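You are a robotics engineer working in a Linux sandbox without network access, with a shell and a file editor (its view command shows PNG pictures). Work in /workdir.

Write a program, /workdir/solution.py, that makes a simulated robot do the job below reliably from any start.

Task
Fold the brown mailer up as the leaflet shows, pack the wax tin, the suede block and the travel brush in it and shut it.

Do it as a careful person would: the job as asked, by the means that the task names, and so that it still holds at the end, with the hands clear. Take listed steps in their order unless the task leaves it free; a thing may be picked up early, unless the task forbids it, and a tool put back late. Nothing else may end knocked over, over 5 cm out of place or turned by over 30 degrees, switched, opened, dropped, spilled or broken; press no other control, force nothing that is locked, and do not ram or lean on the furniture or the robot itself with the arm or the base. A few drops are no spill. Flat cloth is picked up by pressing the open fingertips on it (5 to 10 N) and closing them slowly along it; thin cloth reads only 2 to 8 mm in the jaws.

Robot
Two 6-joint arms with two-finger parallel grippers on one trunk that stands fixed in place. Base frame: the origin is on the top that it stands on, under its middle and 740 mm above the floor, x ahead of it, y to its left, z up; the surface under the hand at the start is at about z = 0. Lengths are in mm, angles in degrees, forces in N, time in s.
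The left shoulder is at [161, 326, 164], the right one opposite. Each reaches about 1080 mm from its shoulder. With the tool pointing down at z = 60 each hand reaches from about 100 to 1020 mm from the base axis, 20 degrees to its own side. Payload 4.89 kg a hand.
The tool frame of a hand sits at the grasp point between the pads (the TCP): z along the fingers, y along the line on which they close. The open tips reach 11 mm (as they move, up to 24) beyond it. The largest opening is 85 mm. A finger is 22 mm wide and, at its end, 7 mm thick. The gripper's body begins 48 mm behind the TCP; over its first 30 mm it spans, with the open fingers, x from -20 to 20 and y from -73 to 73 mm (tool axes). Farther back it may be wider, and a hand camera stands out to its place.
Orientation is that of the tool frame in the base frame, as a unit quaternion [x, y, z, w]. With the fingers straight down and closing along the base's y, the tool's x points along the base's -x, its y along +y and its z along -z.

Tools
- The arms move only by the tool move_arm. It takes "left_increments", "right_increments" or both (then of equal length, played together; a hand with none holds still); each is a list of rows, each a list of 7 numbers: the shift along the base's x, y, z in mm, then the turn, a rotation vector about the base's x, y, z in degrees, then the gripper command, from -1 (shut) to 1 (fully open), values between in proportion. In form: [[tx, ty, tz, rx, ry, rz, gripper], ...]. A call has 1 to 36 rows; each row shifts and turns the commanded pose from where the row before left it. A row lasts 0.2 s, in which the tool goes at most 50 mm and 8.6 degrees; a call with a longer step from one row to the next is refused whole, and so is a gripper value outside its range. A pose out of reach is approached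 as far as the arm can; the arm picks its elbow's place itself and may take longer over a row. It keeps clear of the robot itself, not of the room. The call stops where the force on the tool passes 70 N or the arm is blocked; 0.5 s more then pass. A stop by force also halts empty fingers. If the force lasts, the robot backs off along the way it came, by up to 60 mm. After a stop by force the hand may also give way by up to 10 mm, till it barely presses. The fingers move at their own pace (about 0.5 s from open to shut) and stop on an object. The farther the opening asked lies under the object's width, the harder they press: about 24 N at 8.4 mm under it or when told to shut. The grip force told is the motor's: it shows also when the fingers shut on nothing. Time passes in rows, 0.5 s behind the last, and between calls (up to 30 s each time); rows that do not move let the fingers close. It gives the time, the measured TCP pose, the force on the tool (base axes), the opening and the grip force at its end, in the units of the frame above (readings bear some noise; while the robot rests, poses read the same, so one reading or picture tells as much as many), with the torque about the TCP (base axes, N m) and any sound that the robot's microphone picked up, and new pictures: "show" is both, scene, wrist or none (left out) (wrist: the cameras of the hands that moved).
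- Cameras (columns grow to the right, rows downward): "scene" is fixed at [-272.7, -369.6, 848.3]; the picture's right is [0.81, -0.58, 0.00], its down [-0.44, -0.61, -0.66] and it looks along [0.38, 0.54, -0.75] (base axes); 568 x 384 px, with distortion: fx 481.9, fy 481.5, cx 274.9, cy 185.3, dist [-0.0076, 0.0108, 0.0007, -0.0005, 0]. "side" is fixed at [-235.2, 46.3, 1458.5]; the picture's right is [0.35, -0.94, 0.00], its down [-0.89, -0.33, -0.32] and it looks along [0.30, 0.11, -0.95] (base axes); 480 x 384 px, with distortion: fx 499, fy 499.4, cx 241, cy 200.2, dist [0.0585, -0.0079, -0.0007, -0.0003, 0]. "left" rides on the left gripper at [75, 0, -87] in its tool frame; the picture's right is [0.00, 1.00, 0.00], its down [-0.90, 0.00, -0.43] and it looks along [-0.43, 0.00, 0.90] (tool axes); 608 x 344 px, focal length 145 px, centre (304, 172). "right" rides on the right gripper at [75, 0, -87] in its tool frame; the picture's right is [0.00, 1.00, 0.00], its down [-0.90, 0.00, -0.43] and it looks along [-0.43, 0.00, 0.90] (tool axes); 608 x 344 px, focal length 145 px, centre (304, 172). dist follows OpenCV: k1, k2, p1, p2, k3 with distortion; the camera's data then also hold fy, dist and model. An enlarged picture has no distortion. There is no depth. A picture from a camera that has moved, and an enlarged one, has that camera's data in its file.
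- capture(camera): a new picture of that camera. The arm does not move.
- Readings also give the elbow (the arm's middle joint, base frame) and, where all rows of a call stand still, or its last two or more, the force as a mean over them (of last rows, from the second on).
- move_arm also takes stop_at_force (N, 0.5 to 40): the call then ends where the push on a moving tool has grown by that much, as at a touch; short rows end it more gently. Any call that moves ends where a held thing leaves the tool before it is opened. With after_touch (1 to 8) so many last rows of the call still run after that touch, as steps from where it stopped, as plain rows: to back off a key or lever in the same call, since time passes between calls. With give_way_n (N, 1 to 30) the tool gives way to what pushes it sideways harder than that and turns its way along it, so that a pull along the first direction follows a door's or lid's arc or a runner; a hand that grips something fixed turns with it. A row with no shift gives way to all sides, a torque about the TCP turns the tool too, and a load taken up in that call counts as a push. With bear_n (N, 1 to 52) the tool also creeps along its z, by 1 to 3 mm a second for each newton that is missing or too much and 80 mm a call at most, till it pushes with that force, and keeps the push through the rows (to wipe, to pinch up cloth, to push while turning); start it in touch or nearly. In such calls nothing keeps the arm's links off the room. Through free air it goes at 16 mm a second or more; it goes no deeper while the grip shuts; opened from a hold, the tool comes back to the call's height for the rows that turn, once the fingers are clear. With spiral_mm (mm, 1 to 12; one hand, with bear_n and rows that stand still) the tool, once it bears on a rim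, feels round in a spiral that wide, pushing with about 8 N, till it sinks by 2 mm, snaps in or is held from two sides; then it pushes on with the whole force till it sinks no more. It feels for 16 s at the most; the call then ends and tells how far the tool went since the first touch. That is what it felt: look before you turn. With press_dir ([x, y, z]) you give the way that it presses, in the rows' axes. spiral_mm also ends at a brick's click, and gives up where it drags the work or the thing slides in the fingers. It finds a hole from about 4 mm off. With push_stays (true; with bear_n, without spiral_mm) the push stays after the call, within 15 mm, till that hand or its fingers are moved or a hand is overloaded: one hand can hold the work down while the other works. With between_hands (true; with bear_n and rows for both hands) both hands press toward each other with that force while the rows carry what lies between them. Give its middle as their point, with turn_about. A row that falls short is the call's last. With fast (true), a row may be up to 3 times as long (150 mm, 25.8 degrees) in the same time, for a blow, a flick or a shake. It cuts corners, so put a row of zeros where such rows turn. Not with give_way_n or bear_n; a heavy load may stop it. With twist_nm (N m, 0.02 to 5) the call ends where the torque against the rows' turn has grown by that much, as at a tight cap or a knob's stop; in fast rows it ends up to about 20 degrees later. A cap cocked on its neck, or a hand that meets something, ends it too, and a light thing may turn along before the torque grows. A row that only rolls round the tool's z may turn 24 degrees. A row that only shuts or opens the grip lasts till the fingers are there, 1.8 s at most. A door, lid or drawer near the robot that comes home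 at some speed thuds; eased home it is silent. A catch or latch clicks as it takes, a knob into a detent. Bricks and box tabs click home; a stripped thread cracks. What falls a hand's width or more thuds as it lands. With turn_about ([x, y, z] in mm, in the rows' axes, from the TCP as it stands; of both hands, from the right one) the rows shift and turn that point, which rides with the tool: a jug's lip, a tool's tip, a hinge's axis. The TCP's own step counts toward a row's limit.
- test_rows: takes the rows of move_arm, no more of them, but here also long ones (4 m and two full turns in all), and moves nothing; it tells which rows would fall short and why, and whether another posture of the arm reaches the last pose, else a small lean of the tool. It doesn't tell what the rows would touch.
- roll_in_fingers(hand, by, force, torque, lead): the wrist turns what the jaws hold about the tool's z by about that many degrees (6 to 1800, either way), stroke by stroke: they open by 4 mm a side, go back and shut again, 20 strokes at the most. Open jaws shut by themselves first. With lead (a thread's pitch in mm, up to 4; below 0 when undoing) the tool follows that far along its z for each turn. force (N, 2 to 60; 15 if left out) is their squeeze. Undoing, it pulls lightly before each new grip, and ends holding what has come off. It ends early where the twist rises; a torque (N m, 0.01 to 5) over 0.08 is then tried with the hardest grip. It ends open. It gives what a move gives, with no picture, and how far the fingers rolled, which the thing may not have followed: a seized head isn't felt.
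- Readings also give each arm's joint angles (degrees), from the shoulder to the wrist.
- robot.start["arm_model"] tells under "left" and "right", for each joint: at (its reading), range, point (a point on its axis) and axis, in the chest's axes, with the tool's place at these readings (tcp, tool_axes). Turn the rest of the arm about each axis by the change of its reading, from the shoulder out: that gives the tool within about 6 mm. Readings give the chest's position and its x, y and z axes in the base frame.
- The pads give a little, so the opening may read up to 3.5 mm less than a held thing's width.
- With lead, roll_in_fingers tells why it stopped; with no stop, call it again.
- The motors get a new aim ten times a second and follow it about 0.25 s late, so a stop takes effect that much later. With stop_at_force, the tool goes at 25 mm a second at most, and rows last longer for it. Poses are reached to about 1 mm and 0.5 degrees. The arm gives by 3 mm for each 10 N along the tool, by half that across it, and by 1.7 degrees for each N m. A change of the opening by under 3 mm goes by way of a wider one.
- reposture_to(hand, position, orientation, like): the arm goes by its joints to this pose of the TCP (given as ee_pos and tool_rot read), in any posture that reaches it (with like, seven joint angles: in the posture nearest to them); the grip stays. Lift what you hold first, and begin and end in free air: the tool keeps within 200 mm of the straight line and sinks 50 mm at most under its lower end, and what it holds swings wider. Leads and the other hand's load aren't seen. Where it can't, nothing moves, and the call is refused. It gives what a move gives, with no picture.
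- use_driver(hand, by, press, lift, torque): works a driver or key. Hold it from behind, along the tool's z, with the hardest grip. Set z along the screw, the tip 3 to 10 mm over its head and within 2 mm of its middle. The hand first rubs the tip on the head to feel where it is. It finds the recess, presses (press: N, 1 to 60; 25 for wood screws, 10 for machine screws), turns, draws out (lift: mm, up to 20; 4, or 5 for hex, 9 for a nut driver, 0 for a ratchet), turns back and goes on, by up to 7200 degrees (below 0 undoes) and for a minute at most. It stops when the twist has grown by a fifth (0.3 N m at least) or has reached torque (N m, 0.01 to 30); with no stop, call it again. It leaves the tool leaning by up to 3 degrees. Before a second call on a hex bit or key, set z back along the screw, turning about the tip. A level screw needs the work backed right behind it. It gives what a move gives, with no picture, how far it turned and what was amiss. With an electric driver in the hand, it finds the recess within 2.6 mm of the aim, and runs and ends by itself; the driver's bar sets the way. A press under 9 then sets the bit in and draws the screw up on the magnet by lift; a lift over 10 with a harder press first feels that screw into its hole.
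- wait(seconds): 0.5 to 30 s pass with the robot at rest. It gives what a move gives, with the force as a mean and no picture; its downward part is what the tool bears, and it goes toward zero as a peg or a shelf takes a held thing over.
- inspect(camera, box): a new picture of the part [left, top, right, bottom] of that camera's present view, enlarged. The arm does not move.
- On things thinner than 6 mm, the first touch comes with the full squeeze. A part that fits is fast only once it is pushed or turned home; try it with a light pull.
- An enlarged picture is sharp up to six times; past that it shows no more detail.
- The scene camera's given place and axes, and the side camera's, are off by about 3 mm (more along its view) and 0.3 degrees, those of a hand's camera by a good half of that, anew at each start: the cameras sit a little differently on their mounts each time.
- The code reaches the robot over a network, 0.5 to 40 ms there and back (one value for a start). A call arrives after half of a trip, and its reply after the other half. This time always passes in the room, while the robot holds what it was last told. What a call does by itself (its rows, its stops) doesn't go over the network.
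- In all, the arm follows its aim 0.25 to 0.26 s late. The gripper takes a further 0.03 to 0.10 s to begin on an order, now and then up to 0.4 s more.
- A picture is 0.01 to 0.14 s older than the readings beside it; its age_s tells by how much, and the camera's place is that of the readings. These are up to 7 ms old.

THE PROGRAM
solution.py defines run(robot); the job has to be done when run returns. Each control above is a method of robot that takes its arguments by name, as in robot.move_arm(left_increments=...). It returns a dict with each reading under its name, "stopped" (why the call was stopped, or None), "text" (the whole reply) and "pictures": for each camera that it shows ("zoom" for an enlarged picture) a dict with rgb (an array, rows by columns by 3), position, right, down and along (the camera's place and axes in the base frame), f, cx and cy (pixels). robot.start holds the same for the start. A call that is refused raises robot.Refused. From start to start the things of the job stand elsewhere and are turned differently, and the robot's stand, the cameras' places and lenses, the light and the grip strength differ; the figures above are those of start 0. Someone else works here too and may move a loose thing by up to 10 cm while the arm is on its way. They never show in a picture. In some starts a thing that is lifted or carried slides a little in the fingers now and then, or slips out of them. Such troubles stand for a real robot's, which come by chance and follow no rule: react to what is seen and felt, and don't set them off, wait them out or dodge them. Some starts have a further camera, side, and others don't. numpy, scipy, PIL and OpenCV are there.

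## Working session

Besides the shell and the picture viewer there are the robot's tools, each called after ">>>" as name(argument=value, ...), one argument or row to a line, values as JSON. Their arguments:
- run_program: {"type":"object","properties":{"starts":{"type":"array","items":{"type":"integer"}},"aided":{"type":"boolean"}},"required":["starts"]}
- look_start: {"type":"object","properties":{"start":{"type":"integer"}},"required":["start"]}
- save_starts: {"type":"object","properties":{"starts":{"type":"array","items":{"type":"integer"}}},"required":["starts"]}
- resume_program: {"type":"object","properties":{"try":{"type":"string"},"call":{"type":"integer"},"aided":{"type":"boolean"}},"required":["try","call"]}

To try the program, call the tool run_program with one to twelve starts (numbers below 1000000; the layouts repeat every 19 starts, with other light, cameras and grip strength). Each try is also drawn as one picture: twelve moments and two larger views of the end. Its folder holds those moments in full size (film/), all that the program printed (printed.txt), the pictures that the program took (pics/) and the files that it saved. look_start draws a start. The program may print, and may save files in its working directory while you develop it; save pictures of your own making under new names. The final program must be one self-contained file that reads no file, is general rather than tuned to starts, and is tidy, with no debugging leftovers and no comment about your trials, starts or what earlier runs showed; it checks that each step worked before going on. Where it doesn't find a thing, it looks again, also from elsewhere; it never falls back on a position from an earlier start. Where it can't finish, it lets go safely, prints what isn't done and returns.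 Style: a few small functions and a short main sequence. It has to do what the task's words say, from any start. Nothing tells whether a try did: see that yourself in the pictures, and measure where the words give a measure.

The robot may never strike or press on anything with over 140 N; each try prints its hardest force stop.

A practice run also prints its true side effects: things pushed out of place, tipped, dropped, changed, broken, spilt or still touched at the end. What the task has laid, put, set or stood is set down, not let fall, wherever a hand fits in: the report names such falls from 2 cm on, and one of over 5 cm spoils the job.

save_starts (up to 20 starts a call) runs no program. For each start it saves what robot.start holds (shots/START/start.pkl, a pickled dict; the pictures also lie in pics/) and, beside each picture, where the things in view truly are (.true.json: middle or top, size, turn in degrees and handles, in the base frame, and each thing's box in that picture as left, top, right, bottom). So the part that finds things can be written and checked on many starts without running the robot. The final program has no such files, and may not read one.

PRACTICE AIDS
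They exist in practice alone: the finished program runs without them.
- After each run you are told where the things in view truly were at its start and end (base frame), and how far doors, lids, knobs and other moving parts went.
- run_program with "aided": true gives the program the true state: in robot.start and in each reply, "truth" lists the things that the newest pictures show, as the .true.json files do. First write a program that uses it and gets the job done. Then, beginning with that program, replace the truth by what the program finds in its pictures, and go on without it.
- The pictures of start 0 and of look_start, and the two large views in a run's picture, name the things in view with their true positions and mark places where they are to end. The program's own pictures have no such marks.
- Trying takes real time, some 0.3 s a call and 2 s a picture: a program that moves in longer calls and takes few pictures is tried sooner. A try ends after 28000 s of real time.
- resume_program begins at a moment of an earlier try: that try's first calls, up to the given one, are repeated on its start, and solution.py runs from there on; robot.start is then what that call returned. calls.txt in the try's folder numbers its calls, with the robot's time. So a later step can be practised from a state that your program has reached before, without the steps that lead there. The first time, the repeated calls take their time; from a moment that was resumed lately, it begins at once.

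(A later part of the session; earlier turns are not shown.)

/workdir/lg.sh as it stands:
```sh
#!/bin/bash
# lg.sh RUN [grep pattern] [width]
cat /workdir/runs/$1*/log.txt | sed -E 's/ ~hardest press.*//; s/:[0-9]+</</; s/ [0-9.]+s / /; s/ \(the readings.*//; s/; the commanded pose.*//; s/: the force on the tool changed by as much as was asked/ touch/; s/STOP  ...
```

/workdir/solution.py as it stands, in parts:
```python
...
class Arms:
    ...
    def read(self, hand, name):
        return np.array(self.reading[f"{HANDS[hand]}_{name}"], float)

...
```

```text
truly, at the start (base frame, mm): brown mailer middle [222.0, -91.0, 1.0], turned 87.0 degrees; wax tin middle [122.0, 287.0, 9.0], turned 106.0 degrees; brown mailer inside top [218.0, -90.0, 2.0], turned 87.0 degrees; suede block middle [248.0, -439.0, 8.0], turned 70.0 degrees; travel brush middle [22.0, 124.0, 11.0], turned 173.0 degrees; brown mailer right front ear middle [305.0, 10.0, 1.0], turned to -0.0 degrees (shut 90.0, open 0.0); brown mailer front wall middle [301.0, -94.0, 1.0], turned to -0.0 degrees (shut 90.0, open 0.0); brown mailer right inner wall middle [231.0, 92.0, 1.0], turned to -0.0 degrees (shut 90.0, open 0.0); brown mailer right wall top middle [230.0, 60.0, 1.0], turned to -0.0 degrees (shut 90.0, open 0.0); brown mailer right outer wall middle [228.0, 26.0, 1.0], turned to -0.0 degrees (shut 90.0, open 0.0)
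truly, at the end (base frame, mm): brown mailer middle [252.0, -19.0, 1.0], turned -92.0 degrees; wax tin middle [239.0, -38.0, 11.0], turned 148.0 degrees; brown mailer inside top [256.0, -19.0, 2.0], turned -92.0 degrees; suede block middle [282.0, -33.0, 10.0], turned 88.0 degrees; travel brush middle [258.0, 11.0, 13.0], turned -2.0 degrees; brown mailer left wall top middle [254.0, 65.0, 63.0], turned to 85.3 degrees (shut 90.0, open 0.0); brown mailer right wall top middle [249.0, -103.0, 63.0], turned to 84.6 degrees (shut 90.0, open 0.0); brown mailer left back ear middle [282.0, 64.0, 30.0], turned to 89.4 degrees (shut 90.0, open 0.0); brown mailer right back ear middle [277.0, -103.0, 30.0], turned to 89.4 degrees (shut 90.0, open 0.0); brown mailer left lid wing middle [255.0, 57.0, 39.0], turned to 92.7 degrees (shut 90.0, open 0.0); brown mailer right lid wing middle [251.0, -95.0, 39.0], turned to 92.5 degrees (shut 90.0, open 0.0); brown mailer left outer wall middle [254.0, 67.0, 32.0], turned to 89.6 degrees (shut 90.0, open 0.0); brown mailer left inner wall middle [254.0, 62.0, 33.0], turned to 94.0 degrees (shut 90.0, open 0.0); brown mailer right outer wall middle [249.0, -105.0, 32.0], turned to 89.6 degrees (shut 90.0, open 0.0); brown mailer right inner wall middle [249.0, -100.0, 33.0], turned to 94.7 degrees (shut 90.0, open 0.0); brown mailer left front ear middle [226.0, 66.0, 31.0], turned to 89.4 degrees (shut 90.0, open 0.0)
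truly, parts that move: brown mailer right front ear turns from 90 (shut) to 0 (open) degrees: -0 at the start, -27.7 to 93.1 on the way, 89.4 at the end; brown mailer front wall turns from 90 (shut) to 0 (open) degrees: -0 at the start, -0 to 149.3 on the way, 87.9 at the end; brown mailer right inner wall turns from 90 (shut) to 0 (open) degrees: -0 at the start, -0.1 to 125.2 on the way, 94.7 at the end; brown mailer right wall top turns from 90 (shut) to 0 (open) degrees: -0 at the start, -0 to 88.2 on the way, 84.6 at the end; brown mailer right outer wall turns from 90 (shut) to 0 (open) degrees: -0 at the start, -0 to 90.4 on the way, 89.6 at the end; brown mailer left front ear turns from 90 (shut) to 0 (open) degrees: -0 at the start, -27.7 to 93.3 on the way, 89.4 at the end; brown mailer left outer wall turns from 90 (shut) to 0 (open) degrees: -0 at the start, -0 to 90.4 on the way, 89.6 at the end; brown mailer left wall top turns from 90 (shut) to 0 (open) degrees: -0 at the start, -0 to 88.2 on the way, 85.3 at the end
The mailer is folded, packed and shut.

start 2007: the program ran to its end; ended at 597 s after 317 calls; force stops 0; side effects: none; picture: runs/067_start2007/film.png
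truly, at the start (base frame, mm): brown mailer middle [184.0, 44.0, 1.0], turned -92.0 degrees; wax tin middle [62.0, -213.0, 9.0], turned 104.0 degrees; brown mailer inside top [188.0, 43.0, 2.0], turned -92.0 degrees; suede block middle [199.0, 245.0, 10.0], turned 164.0 degrees; travel brush middle [187.0, -145.0, 13.0], turned 49.0 degrees; mailer leaflet middle [445.0, 458.0, 133.0], turned -94.0 degrees; brown mailer left lid wing middle [345.0, 139.0, 1.0], turned to 0.0 degrees (shut 90.0, open 0.0); brown mailer tuck flap middle [417.0, 36.0, 1.0], turned to -0.0 degrees (shut 90.0, open 0.0); brown mailer lid middle [342.0, 38.0, 1.0], turned to -0.0 degrees (shut 90.0, open 0.0); brown mailer left back ear middle [265.0, 145.0, 1.0], turned to 0.0 degrees (shut 90.0, open 0.0); brown mailer back wall middle [263.0, 41.0, 1.0], turned to -0.0 degrees (shut 90.0, open 0.0); brown mailer right lid wing middle [339.0, -62.0, 1.0], turned to 0.0 degrees (shut 90.0, open 0.0); brown mailer left inner wall middle [190.0, 226.0, 1.0], turned to -0.0 degrees (shut 90.0, open 0.0); brown mailer left outer wall middle [188.0, 161.0, 1.0], turned to -0.0 degrees (shut 90.0, open 0.0); brown mailer right back ear middle [258.0, -63.0, 1.0], turned to 0.0 degrees (shut 90.0, open 0.0)
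truly, at the end (base frame, mm): brown mailer middle [252.0, -17.0, 1.0], turned -90.0 degrees; wax tin middle [240.0, -43.0, 11.0], turned -153.0 degrees; suede block middle [286.0, -32.0, 10.0], turned 90.0 degrees; brown mailer right wall top middle [252.0, -100.0, 63.0], turned to 82.6 degrees (shut 90.0, open 0.0); brown mailer left wall top middle [251.0, 67.0, 63.0], turned to 85.0 degrees (shut 90.0, open 0.0); brown mailer right lid wing middle [253.0, -93.0, 40.0], turned to 92.4 degrees (shut 90.0, open 0.0); brown mailer left back ear middle [279.0, 67.0, 30.0], turned to 89.4 degrees (shut 90.0, open 0.0); brown mailer left lid wing middle [253.0, 60.0, 40.0], turned to 93.0 degrees (shut 90.0, open 0.0); brown mailer right outer wall middle [252.0, -103.0, 32.0], turned to 89.6 degrees (shut 90.0, open 0.0); brown mailer right inner wall middle [252.0, -97.0, 33.0], turned to 96.7 degrees (shut 90.0, open 0.0); brown mailer left outer wall middle [251.0, 69.0, 32.0], turned to 89.6 degrees (shut 90.0, open 0.0); brown mailer left inner wall middle [251.0, 64.0, 33.0], turned to 94.3 degrees (shut 90.0, open 0.0); brown mailer right front ear middle [224.0, -100.0, 31.0], turned to 89.4 degrees (shut 90.0, open 0.0); brown mailer lid middle [253.0, -17.0, 63.0], turned to 90.8 degrees (shut 90.0, open 0.0); brown mailer back wall middle [300.0, -16.0, 32.0], turned to 89.8 degrees (shut 90.0, open 0.0); brown mailer tuck flap middle [206.0, -17.0, 34.0], turned to 88.6 degrees (shut 90.0, open 0.0)
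truly, parts that move: brown mailer left lid wing turns from 90 (shut) to 0 (open) degrees: 0 at the start, 0 to 172 on the way, 93 at the end; brown mailer tuck flap turns from 90 (shut) to 0 (open) degrees: -0 at the start, -0 to 111.2 on the way, 88.6 at the end; brown mailer lid turns from 90 (shut) to 0 (open) degrees: -0 at the start, -74.8 to 90.9 on the way, 90.8 at the end; brown mailer left back ear turns from 90 (shut) to 0 (open) degrees: 0 at the start, -27.2 to 150.6 on the way, 89.4 at the end; brown mailer back wall turns from 90 (shut) to 0 (open) degrees: -0 at the start, -0.1 to 149 on the way, 89.8 at the end; brown mailer right lid wing turns from 90 (shut) to 0 (open) degrees: 0 at the start, 0 to 172 on the way, 92.4 at the end; brown mailer left inner wall turns from 90 (shut) to 0 (open) degrees: -0 at the start, -0.1 to 125.6 on the way, 94.3 at the end; brown mailer left outer wall turns from 90 (shut) to 0 (open) degrees: -0 at the start, -0 to 90.4 on the way, 89.6 at the end
The mailer is folded, packed and shut.

start 2008: the program ran to its end; ended at 588 s after 310 calls; force stops 0; side effects: none; picture: runs/067_start2008/film.png
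truly, at the start (base frame, mm): brown mailer middle [153.0, -58.0, 1.0], turned -120.0 degrees; wax tin middle [310.0, -226.0, 11.0], turned 14.0 degrees; brown mailer inside top [156.0, -60.0, 2.0], turned -120.0 degrees; suede block middle [115.0, 152.0, 8.0], turned -87.0 degrees; travel brush middle [112.0, -213.0, 13.0], turned 33.0 degrees; brown mailer left lid wing middle [340.0, -51.0, 1.0], turned to 0.0 degrees (shut 90.0, open 0.0); brown mailer tuck flap middle [354.0, -176.0, 1.0], turned to -0.0 degrees (shut 90.0, open 0.0); brown mailer left back ear middle [273.0, -7.0, 1.0], turned to 0.0 degrees (shut 90.0, open 0.0); brown mailer lid middle [289.0, -138.0, 1.0], turned to -0.0 degrees (shut 90.0, open 0.0)
truly, at the end (base frame, mm): brown mailer middle [246.0, -18.0, 1.0], turned -88.0 degrees; wax tin middle [237.0, -48.0, 11.0], turned -72.0 degrees; brown mailer inside top [250.0, -18.0, 2.0], turned -88.0 degrees; suede block middle [279.0, -29.0, 10.0], turned 89.0 degrees; travel brush middle [251.0, 16.0, 13.0], turned -175.0 degrees; brown mailer right wall top middle [249.0, -102.0, 63.0], turned to 84.3 degrees (shut 90.0, open 0.0); brown mailer left wall top middle [244.0, 66.0, 63.0], turned to 85.2 degrees (shut 90.0, open 0.0); brown mailer right back ear middle [276.0, -101.0, 30.0], turned to 89.4 degrees (shut 90.0, open 0.0); brown mailer left back ear middle [272.0, 67.0, 30.0], turned to 89.4 degrees (shut 90.0, open 0.0); brown mailer right lid wing middle [250.0, -94.0, 40.0], turned to 92.8 degrees (shut 90.0, open 0.0); brown mailer left lid wing middle [246.0, 59.0, 40.0], turned to 92.8 degrees (shut 90.0, open 0.0); brown mailer right outer wall middle [249.0, -104.0, 32.0], turned to 89.6 degrees (shut 90.0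, open 0.0); brown mailer left outer wall middle [244.0, 68.0, 32.0], turned to 89.6 degrees (shut 90.0, open 0.0); brown mailer right inner wall middle [249.0, -99.0, 33.0], turned to 95.0 degrees (shut 90.0, open 0.0); brown mailer left inner wall middle [244.0, 63.0, 33.0], turned to 94.1 degrees (shut 90.0, open 0.0); brown mailer left front ear middle [216.0, 65.0, 31.0], turned to 89.4 degrees (shut 90.0, open 0.0)
truly, parts that move: brown mailer left lid wing turns from 90 (shut) to 0 (open) degrees: 0 at the start, 0 to 172 on the way, 92.8 at the end; brown mailer tuck flap turns from 90 (shut) to 0 (open) degrees: -0 at the start, -0 to 105.5 on the way, 88.5 at the end; brown mailer left back ear turns from 90 (shut) to 0 (open) degrees: 0 at the start, -27.7 to 147.7 on the way, 89.4 at the end; brown mailer lid turns from 90 (shut) to 0 (open) degrees: -0 at the start, -76.9 to 90.9 on the way, 90.9 at the end; brown mailer left inner wall turns from 90 (shut) to 0 (open) degrees: -0 at the start, -0.6 to 126 on the way, 94.1 at the end; brown mailer back wall turns from 90 (shut) to 0 (open) degrees: -0 at the start, -0.1 to 149.6 on the way, 89.5 at the end; brown mailer right lid wing turns from 90 (shut) to 0 (open) degrees: 0 at the start, 0 to 172 on the way, 92.8 at the end; brown mailer left wall top turns from 90 (shut) to 0 (open) degrees: -0 at the start, -0 to 88.2 on the way, 85.2 at the end
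The mailer is folded, packed and shut.

start 2009: the program ran to its end; ended at 708 s after 380 calls; force stops 0; side effects: none; picture: runs/067_start2009/film.png
truly, at the start (base frame, mm): brown mailer middle [154.0, -6.0, 1.0], turned 109.0 degrees; wax tin middle [117.0, 281.0, 9.0], turned -142.0 degrees; brown mailer inside top [150.0, -7.0, 2.0], turned 109.0 degrees; suede block middle [189.0, -296.0, 8.0], turned 42.0 degrees; travel brush middle [212.0, 389.0, 11.0], turned 12.0 degrees; brown mailer left front ear middle [261.0, -80.0, 1.0], turned to -0.0 degrees (shut 90.0, open 0.0)
truly, at the end (base frame, mm): brown mailer middle [253.0, -24.0, 1.0], turned -94.0 degrees; wax tin middle [234.0, -47.0, 11.0], turned -132.0 degrees; brown mailer inside top [257.0, -24.0, 2.0], turned -94.0 degrees; suede block middle [285.0, -43.0, 10.0], turned -94.0 degrees; travel brush middle [258.0, 7.0, 13.0], turned 176.0 degrees; brown mailer left wall top middle [259.0, 60.0, 63.0], turned to 87.0 degrees (shut 90.0, open 0.0); brown mailer right wall top middle [248.0, -107.0, 63.0], turned to 86.5 degrees (shut 90.0, open 0.0); brown mailer left back ear middle [285.0, 58.0, 30.0], turned to 89.4 degrees (shut 90.0, open 0.0); brown mailer left lid wing middle [259.0, 52.0, 38.0], turned to 92.5 degrees (shut 90.0, open 0.0); brown mailer right back ear middle [274.0, -109.0, 30.0], turned to 89.4 degrees (shut 90.0, open 0.0); brown mailer left outer wall middle [259.0, 62.0, 32.0], turned to 89.6 degrees (shut 90.0, open 0.0); brown mailer right lid wing middle [248.0, -100.0, 38.0], turned to 91.9 degrees (shut 90.0, open 0.0); brown mailer left inner wall middle [259.0, 57.0, 33.0], turned to 92.3 degrees (shut 90.0, open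 0.0); brown mailer right outer wall middle [247.0, -110.0, 32.0], turned to 89.6 degrees (shut 90.0, open 0.0); brown mailer right inner wall middle [248.0, -104.0, 33.0], turned to 92.8 degrees (shut 90.0, open 0.0); brown mailer left front ear middle [229.0, 62.0, 32.0], turned to 89.4 degrees (shut 90.0, open 0.0)
truly, parts that move: brown mailer left front ear turns from 90 (shut) to 0 (open) degrees: -0 at the start, -23.5 to 92.9 on the way, 89.4 at the end; brown mailer left inner wall turns from 90 (shut) to 0 (open) degrees: -0 at the start, -0.1 to 125.6 on the way, 92.3 at the end; brown mailer left wall top turns from 90 (shut) to 0 (open) degrees: -0 at the start, -0 to 89.6 on the way, 87 at the end; brown mailer right front ear turns from 90 (shut) to 0 (open) degrees: -0 at the start, -23.5 to 93.5 on the way, 89.4 at the end; brown mailer left outer wall turns from 90 (shut) to 0 (open) degrees: -0 at the start, -0 to 90.4 on the way, 89.6 at the end; brown mailer front wall turns from 90 (shut) to 0 (open) degrees: 0 at the start, 0 to 147.7 on the way, 85.4 at the end; brown mailer left back ear turns from 90 (shut) to 0 (open) degrees: 0 at the start, -21.3 to 152.2 on the way, 89.4 at the end; brown mailer right outer wall turns from 90 (shut) to 0 (open) degrees: -0 at the start, -0 to 90.4 on the way, 89.6 at the end
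The mailer is folded, packed and shut.

start 2010: the program ran to its end; ended at 744 s after 397 calls; force stops 0; side effects: none; picture: runs/067_start2010/film.png
truly, at the start (base frame, mm): brown mailer middle [102.0, -136.0, 1.0], turned 89.0 degrees; wax tin middle [225.0, 109.0, 9.0], turned -31.0 degrees; brown mailer inside top [98.0, -136.0, 2.0], turned 89.0 degrees; suede block middle [264.0, -401.0, 8.0], turned -141.0 degrees; travel brush middle [34.0, 151.0, 11.0], turned -175.0 degrees; brown mailer right front ear middle [181.0, -32.0, 1.0], turned to -0.0 degrees (shut 90.0, open 0.0); brown mailer front wall middle [181.0, -137.0, 1.0], turned to 0.0 degrees (shut 90.0, open 0.0); brown mailer left front ear middle [179.0, -241.0, 1.0], turned to -0.0 degrees (shut 90.0, open 0.0); brown mailer right outer wall middle [103.0, -19.0, 1.0], turned to -0.0 degrees (shut 90.0, open 0.0); brown mailer right wall top middle [104.0, 14.0, 1.0], turned to -0.0 degrees (shut 90.0, open 0.0)
truly, at the end (base frame, mm): brown mailer middle [269.0, -16.0, 1.0], turned -96.0 degrees; wax tin middle [248.0, -49.0, 11.0], turned 106.0 degrees; brown mailer inside top [273.0, -16.0, 2.0], turned -96.0 degrees; suede block middle [301.0, -34.0, 10.0], turned -96.0 degrees; travel brush middle [276.0, 13.0, 13.0], turned -5.0 degrees; brown mailer left wall top middle [278.0, 67.0, 63.0], turned to 87.8 degrees (shut 90.0, open 0.0); brown mailer right wall top middle [260.0, -99.0, 63.0], turned to 90.6 degrees (shut 90.0, open 0.0); brown mailer left back ear middle [305.0, 64.0, 30.0], turned to 89.4 degrees (shut 90.0, open 0.0); brown mailer left lid wing middle [278.0, 60.0, 38.0], turned to 92.6 degrees (shut 90.0, open 0.0);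 brown mailer right back ear middle [286.0, -102.0, 30.0], turned to 89.4 degrees (shut 90.0, open 0.0); brown mailer left outer wall middle [279.0, 70.0, 32.0], turned to 89.6 degrees (shut 90.0, open 0.0); brown mailer right lid wing middle [261.0, -92.0, 38.0], turned to 93.1 degrees (shut 90.0, open 0.0); brown mailer left inner wall middle [278.0, 64.0, 33.0], turned to 91.5 degrees (shut 90.0, open 0.0); brown mailer right outer wall middle [259.0, -101.0, 32.0], turned to 89.6 degrees (shut 90.0, open 0.0); brown mailer right inner wall middle [260.0, -96.0, 33.0], turned to 88.7 degrees (shut 90.0, open 0.0); brown mailer left front ear middle [251.0, 70.0, 30.0], turned to 89.4 degrees (shut 90.0, open 0.0)
truly, parts that move: brown mailer right front ear turns from 90 (shut) to 0 (open) degrees: -0 at the start, -24.6 to 96.2 on the way, 89.4 at the end; brown mailer front wall turns from 90 (shut) to 0 (open) degrees: 0 at the start, 0 to 148.1 on the way, 89.5 at the end; brown mailer left front ear turns from 90 (shut) to 0 (open) degrees: -0 at the start, -24.6 to 96.3 on the way, 89.4 at the end; brown mailer right outer wall turns from 90 (shut) to 0 (open) degrees: -0 at the start, -0 to 90.4 on the way, 89.6 at the end; brown mailer right wall top turns from 90 (shut) to 0 (open) degrees: -0 at the start, -0 to 94 on the way, 90.6 at the end; brown mailer right inner wall turns from 90 (shut) to 0 (open) degrees: -0 at the start, -0.2 to 124.7 on the way, 88.7 at the end; brown mailer left outer wall turns from 90 (shut) to 0 (open) degrees: -0 at the start, -0 to 90.4 on the way, 89.6 at the end; brown mailer left inner wall turns from 90 (shut) to 0 (open) degrees: -0 at the start, -0 to 125.5 on the way, 91.5 at the end
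The mailer is folded, packed and shut.

start 2011: the program ran to its end; ended at 846 s after 453 calls; force stops 1, the hardest at 70 N; side effects: none; picture: runs/067_start2011/film.png
truly, at the start (base frame, mm): brown mailer middle [39.0, -176.0, 1.0], turned 107.0 degrees; wax tin middle [5.0, 141.0, 9.0], turned 75.0 degrees; brown mailer inside top [35.0, -177.0, 2.0], turned 107.0 degrees; travel brush middle [118.0, 247.0, 11.0], turned -10.0 degrees
truly, at the end (base frame, mm): brown mailer middle [218.0, -17.0, 1.0], turned -92.0 degrees; wax tin middle [206.0, -48.0, 11.0], turned 9.0 degrees; brown mailer inside top [222.0, -17.0, 2.0], turned -92.0 degrees; travel brush middle [221.0, 14.0, 13.0], turned -3.0 degrees; brown mailer left wall top middle [221.0, 67.0, 63.0], turned to 85.7 degrees (shut 90.0, open 0.0); brown mailer right wall top middle [214.0, -101.0, 63.0], turned to 82.6 degrees (shut 90.0, open 0.0); brown mailer left back ear middle [248.0, 65.0, 30.0], turned to 89.4 degrees (shut 90.0, open 0.0); brown mailer right back ear middle [241.0, -102.0, 30.0], turned to 89.4 degrees (shut 90.0, open 0.0); brown mailer left lid wing middle [221.0, 59.0, 39.0], turned to 93.5 degrees (shut 90.0, open 0.0); brown mailer right lid wing middle [215.0, -94.0, 39.0], turned to 92.6 degrees (shut 90.0, open 0.0); brown mailer left outer wall middle [221.0, 69.0, 32.0], turned to 89.6 degrees (shut 90.0, open 0.0); brown mailer left inner wall middle [221.0, 64.0, 33.0], turned to 93.6 degrees (shut 90.0, open 0.0); brown mailer right outer wall middle [214.0, -103.0, 32.0], turned to 89.6 degrees (shut 90.0, open 0.0); brown mailer right inner wall middle [214.0, -98.0, 33.0], turned to 96.7 degrees (shut 90.0, open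 0.0); brown mailer left front ear middle [193.0, 68.0, 31.0], turned to 89.4 degrees (shut 90.0, open 0.0); brown mailer right front ear middle [187.0, -100.0, 31.0], turned to 89.4 degrees (shut 90.0, open 0.0)
truly, parts that move: brown mailer front wall turns from 90 (shut) to 0 (open) degrees: 0 at the start, 0 to 149.9 on the way, 89.3 at the end; brown mailer left front ear turns from 90 (shut) to 0 (open) degrees: -0 at the start, -27.7 to 91.9 on the way, 89.4 at the end; brown mailer right front ear turns from 90 (shut) to 0 (open) degrees: -0 at the start, -27.7 to 95.5 on the way, 89.4 at the end; brown mailer left outer wall turns from 90 (shut) to 0 (open) degrees: -0 at the start, -0 to 90.4 on the way, 89.6 at the end; brown mailer left wall top turns from 90 (shut) to 0 (open) degrees: -0 at the start, -0.1 to 88.3 on the way, 85.7 at the end; brown mailer left inner wall turns from 90 (shut) to 0 (open) degrees: -0 at the start, -0.1 to 126.7 on the way, 93.6 at the end; brown mailer right outer wall turns from 90 (shut) to 0 (open) degrees: -0 at the start, -0 to 90.4 on the way, 89.6 at the end; brown mailer right inner wall turns from 90 (shut) to 0 (open) degrees: -0 at the start, -0 to 125.5 on the way, 96.7 at the end
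The mailer is folded, packed and shut.
```

```bash
cd /workdir; for d in runs/067*; do r=$(basename $d); echo == $r; ./lg.sh $r 'FAILED|CRASH|STOP|SEE look_over|thud' 170 | grep -v -E 'lower<.*touch|overview'; done
```

```text
== 067_start2000
236   c133 sweep_ear<fold_ear L[-100 -22 29] e[12.9 -9.1 -55.6] STOP row 9 (right hand): the force on the tool passed its limit at 70 N
236 FAILED sweep_ear<fold_ear stopped in row 9 (right hand): the force on the tool passed its limit at 70 N
247 SEE look_over<fold p139 [260 -21 -102] 329/353 0.5s
247 SEE look_over<fold p139 [260 -21 -102] 328/351 0.3s
== 067_start2001
== 067_start2002
== 067_start2003
== 067_start2004
417   c231 carry<set_down L[-228 32 18] e[-80.9 23.7 -0.1] STOP row 11 (left hand): the held thing left the tool
== 067_start2005
== 067_start2006
== 067_start2007
== 067_start2008
== 067_start2009
354   c196 roll_side<fold_side lF[-2 1 3] R[78 25 26] e[-5.2 -4.2 2.4] o6.8 STOP row 27 (right hand): the held thing left the tool
== 067_start2010
== 067_start2011
91 FAILED turn_blank<fetch_blank the blank lies too near the robot for both hands
99 SEE look_over<fetch_blank p56 [38 -175 107] 104/112 0.2s
99 SEE look_over<fetch_blank p56 [38 -175 107] 104/112 0.2s
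99 FAILED turn_blank<fetch_blank the blank lies too near the robot for both hands
305 SEE look_over<fold p171 [211 -14 -90] 373/450 back=81 lid=-37 tuck=38
305 SEE look_over<fold p171 [211 -14 -90] 372/450 back=81 lid=-37 tuck=38
373   c208 sweep_ear<fold_ear L[-108 -32 17] e[5.5 -18.9 -67.6] rF[1 -1 2] STOP row 7 (right hand): the force on the tool passed its limit at 70 N
373 FAILED sweep_ear<fold_ear stopped in row 7 (right hand): the force on the tool passed its limit at 70 N
384 SEE look_over<fold p214 [225 -17 -92] 278/386 0.4s
384 SEE look_over<fold p214 [225 -17 -92] 280/387 0.2s
475   c261 roll_side<fold_side lF[1 2 4] R[80 28 27] e[-3.5 -0.8 2.9] o7.1 STOP row 27 (right hand): the held thing left the tool
```

```bash
cd /workdir && diff -r src src_067 && echo same; cat src/[a-y]_*.py > solution.py && wc solution.py && python3 -c "import ast;ast.parse(open('solution.py').read())" && grep -n "open(\|imwrite\|\.save(\|truth\|pickle\|dbg\|debug" solution.py; grep -n "print(" solution.py; ls src; python3 -m pyflakes solution.py 2>&1 | head
```

```text
same
 1705 10779 83183 solution.py
302:def in_the_open(hand, way, height, other_shoulder, obstacles):
328:    start, end = (in_the_open(hand, way, height, other[0], obstacles) for way in (here, goal))
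1362:def footprint(table, shapes, margin):
1399:    return (grasp, place_in_box(eyes, item)) if space >= 10 else setting_aside(eyes, name, footprint(eyes.table, [eyes.shape], 30))
1591:        clear_away(arms, eyes, footprint(eyes.table, [flat(*pose) for _, poses in ways for pose in poses], 35))
1702:        print("The mailer is folded, packed and shut.")
1704:        print(f"Not done: {', '.join(to_do)} ({trouble}).")
a_motion.py
b_room.py
b_see.py
b_spot.py
b_track.py
c_fold.py
d_pack.py
e_close.py
f_main.py
python3.13: No module named pyflakes
```

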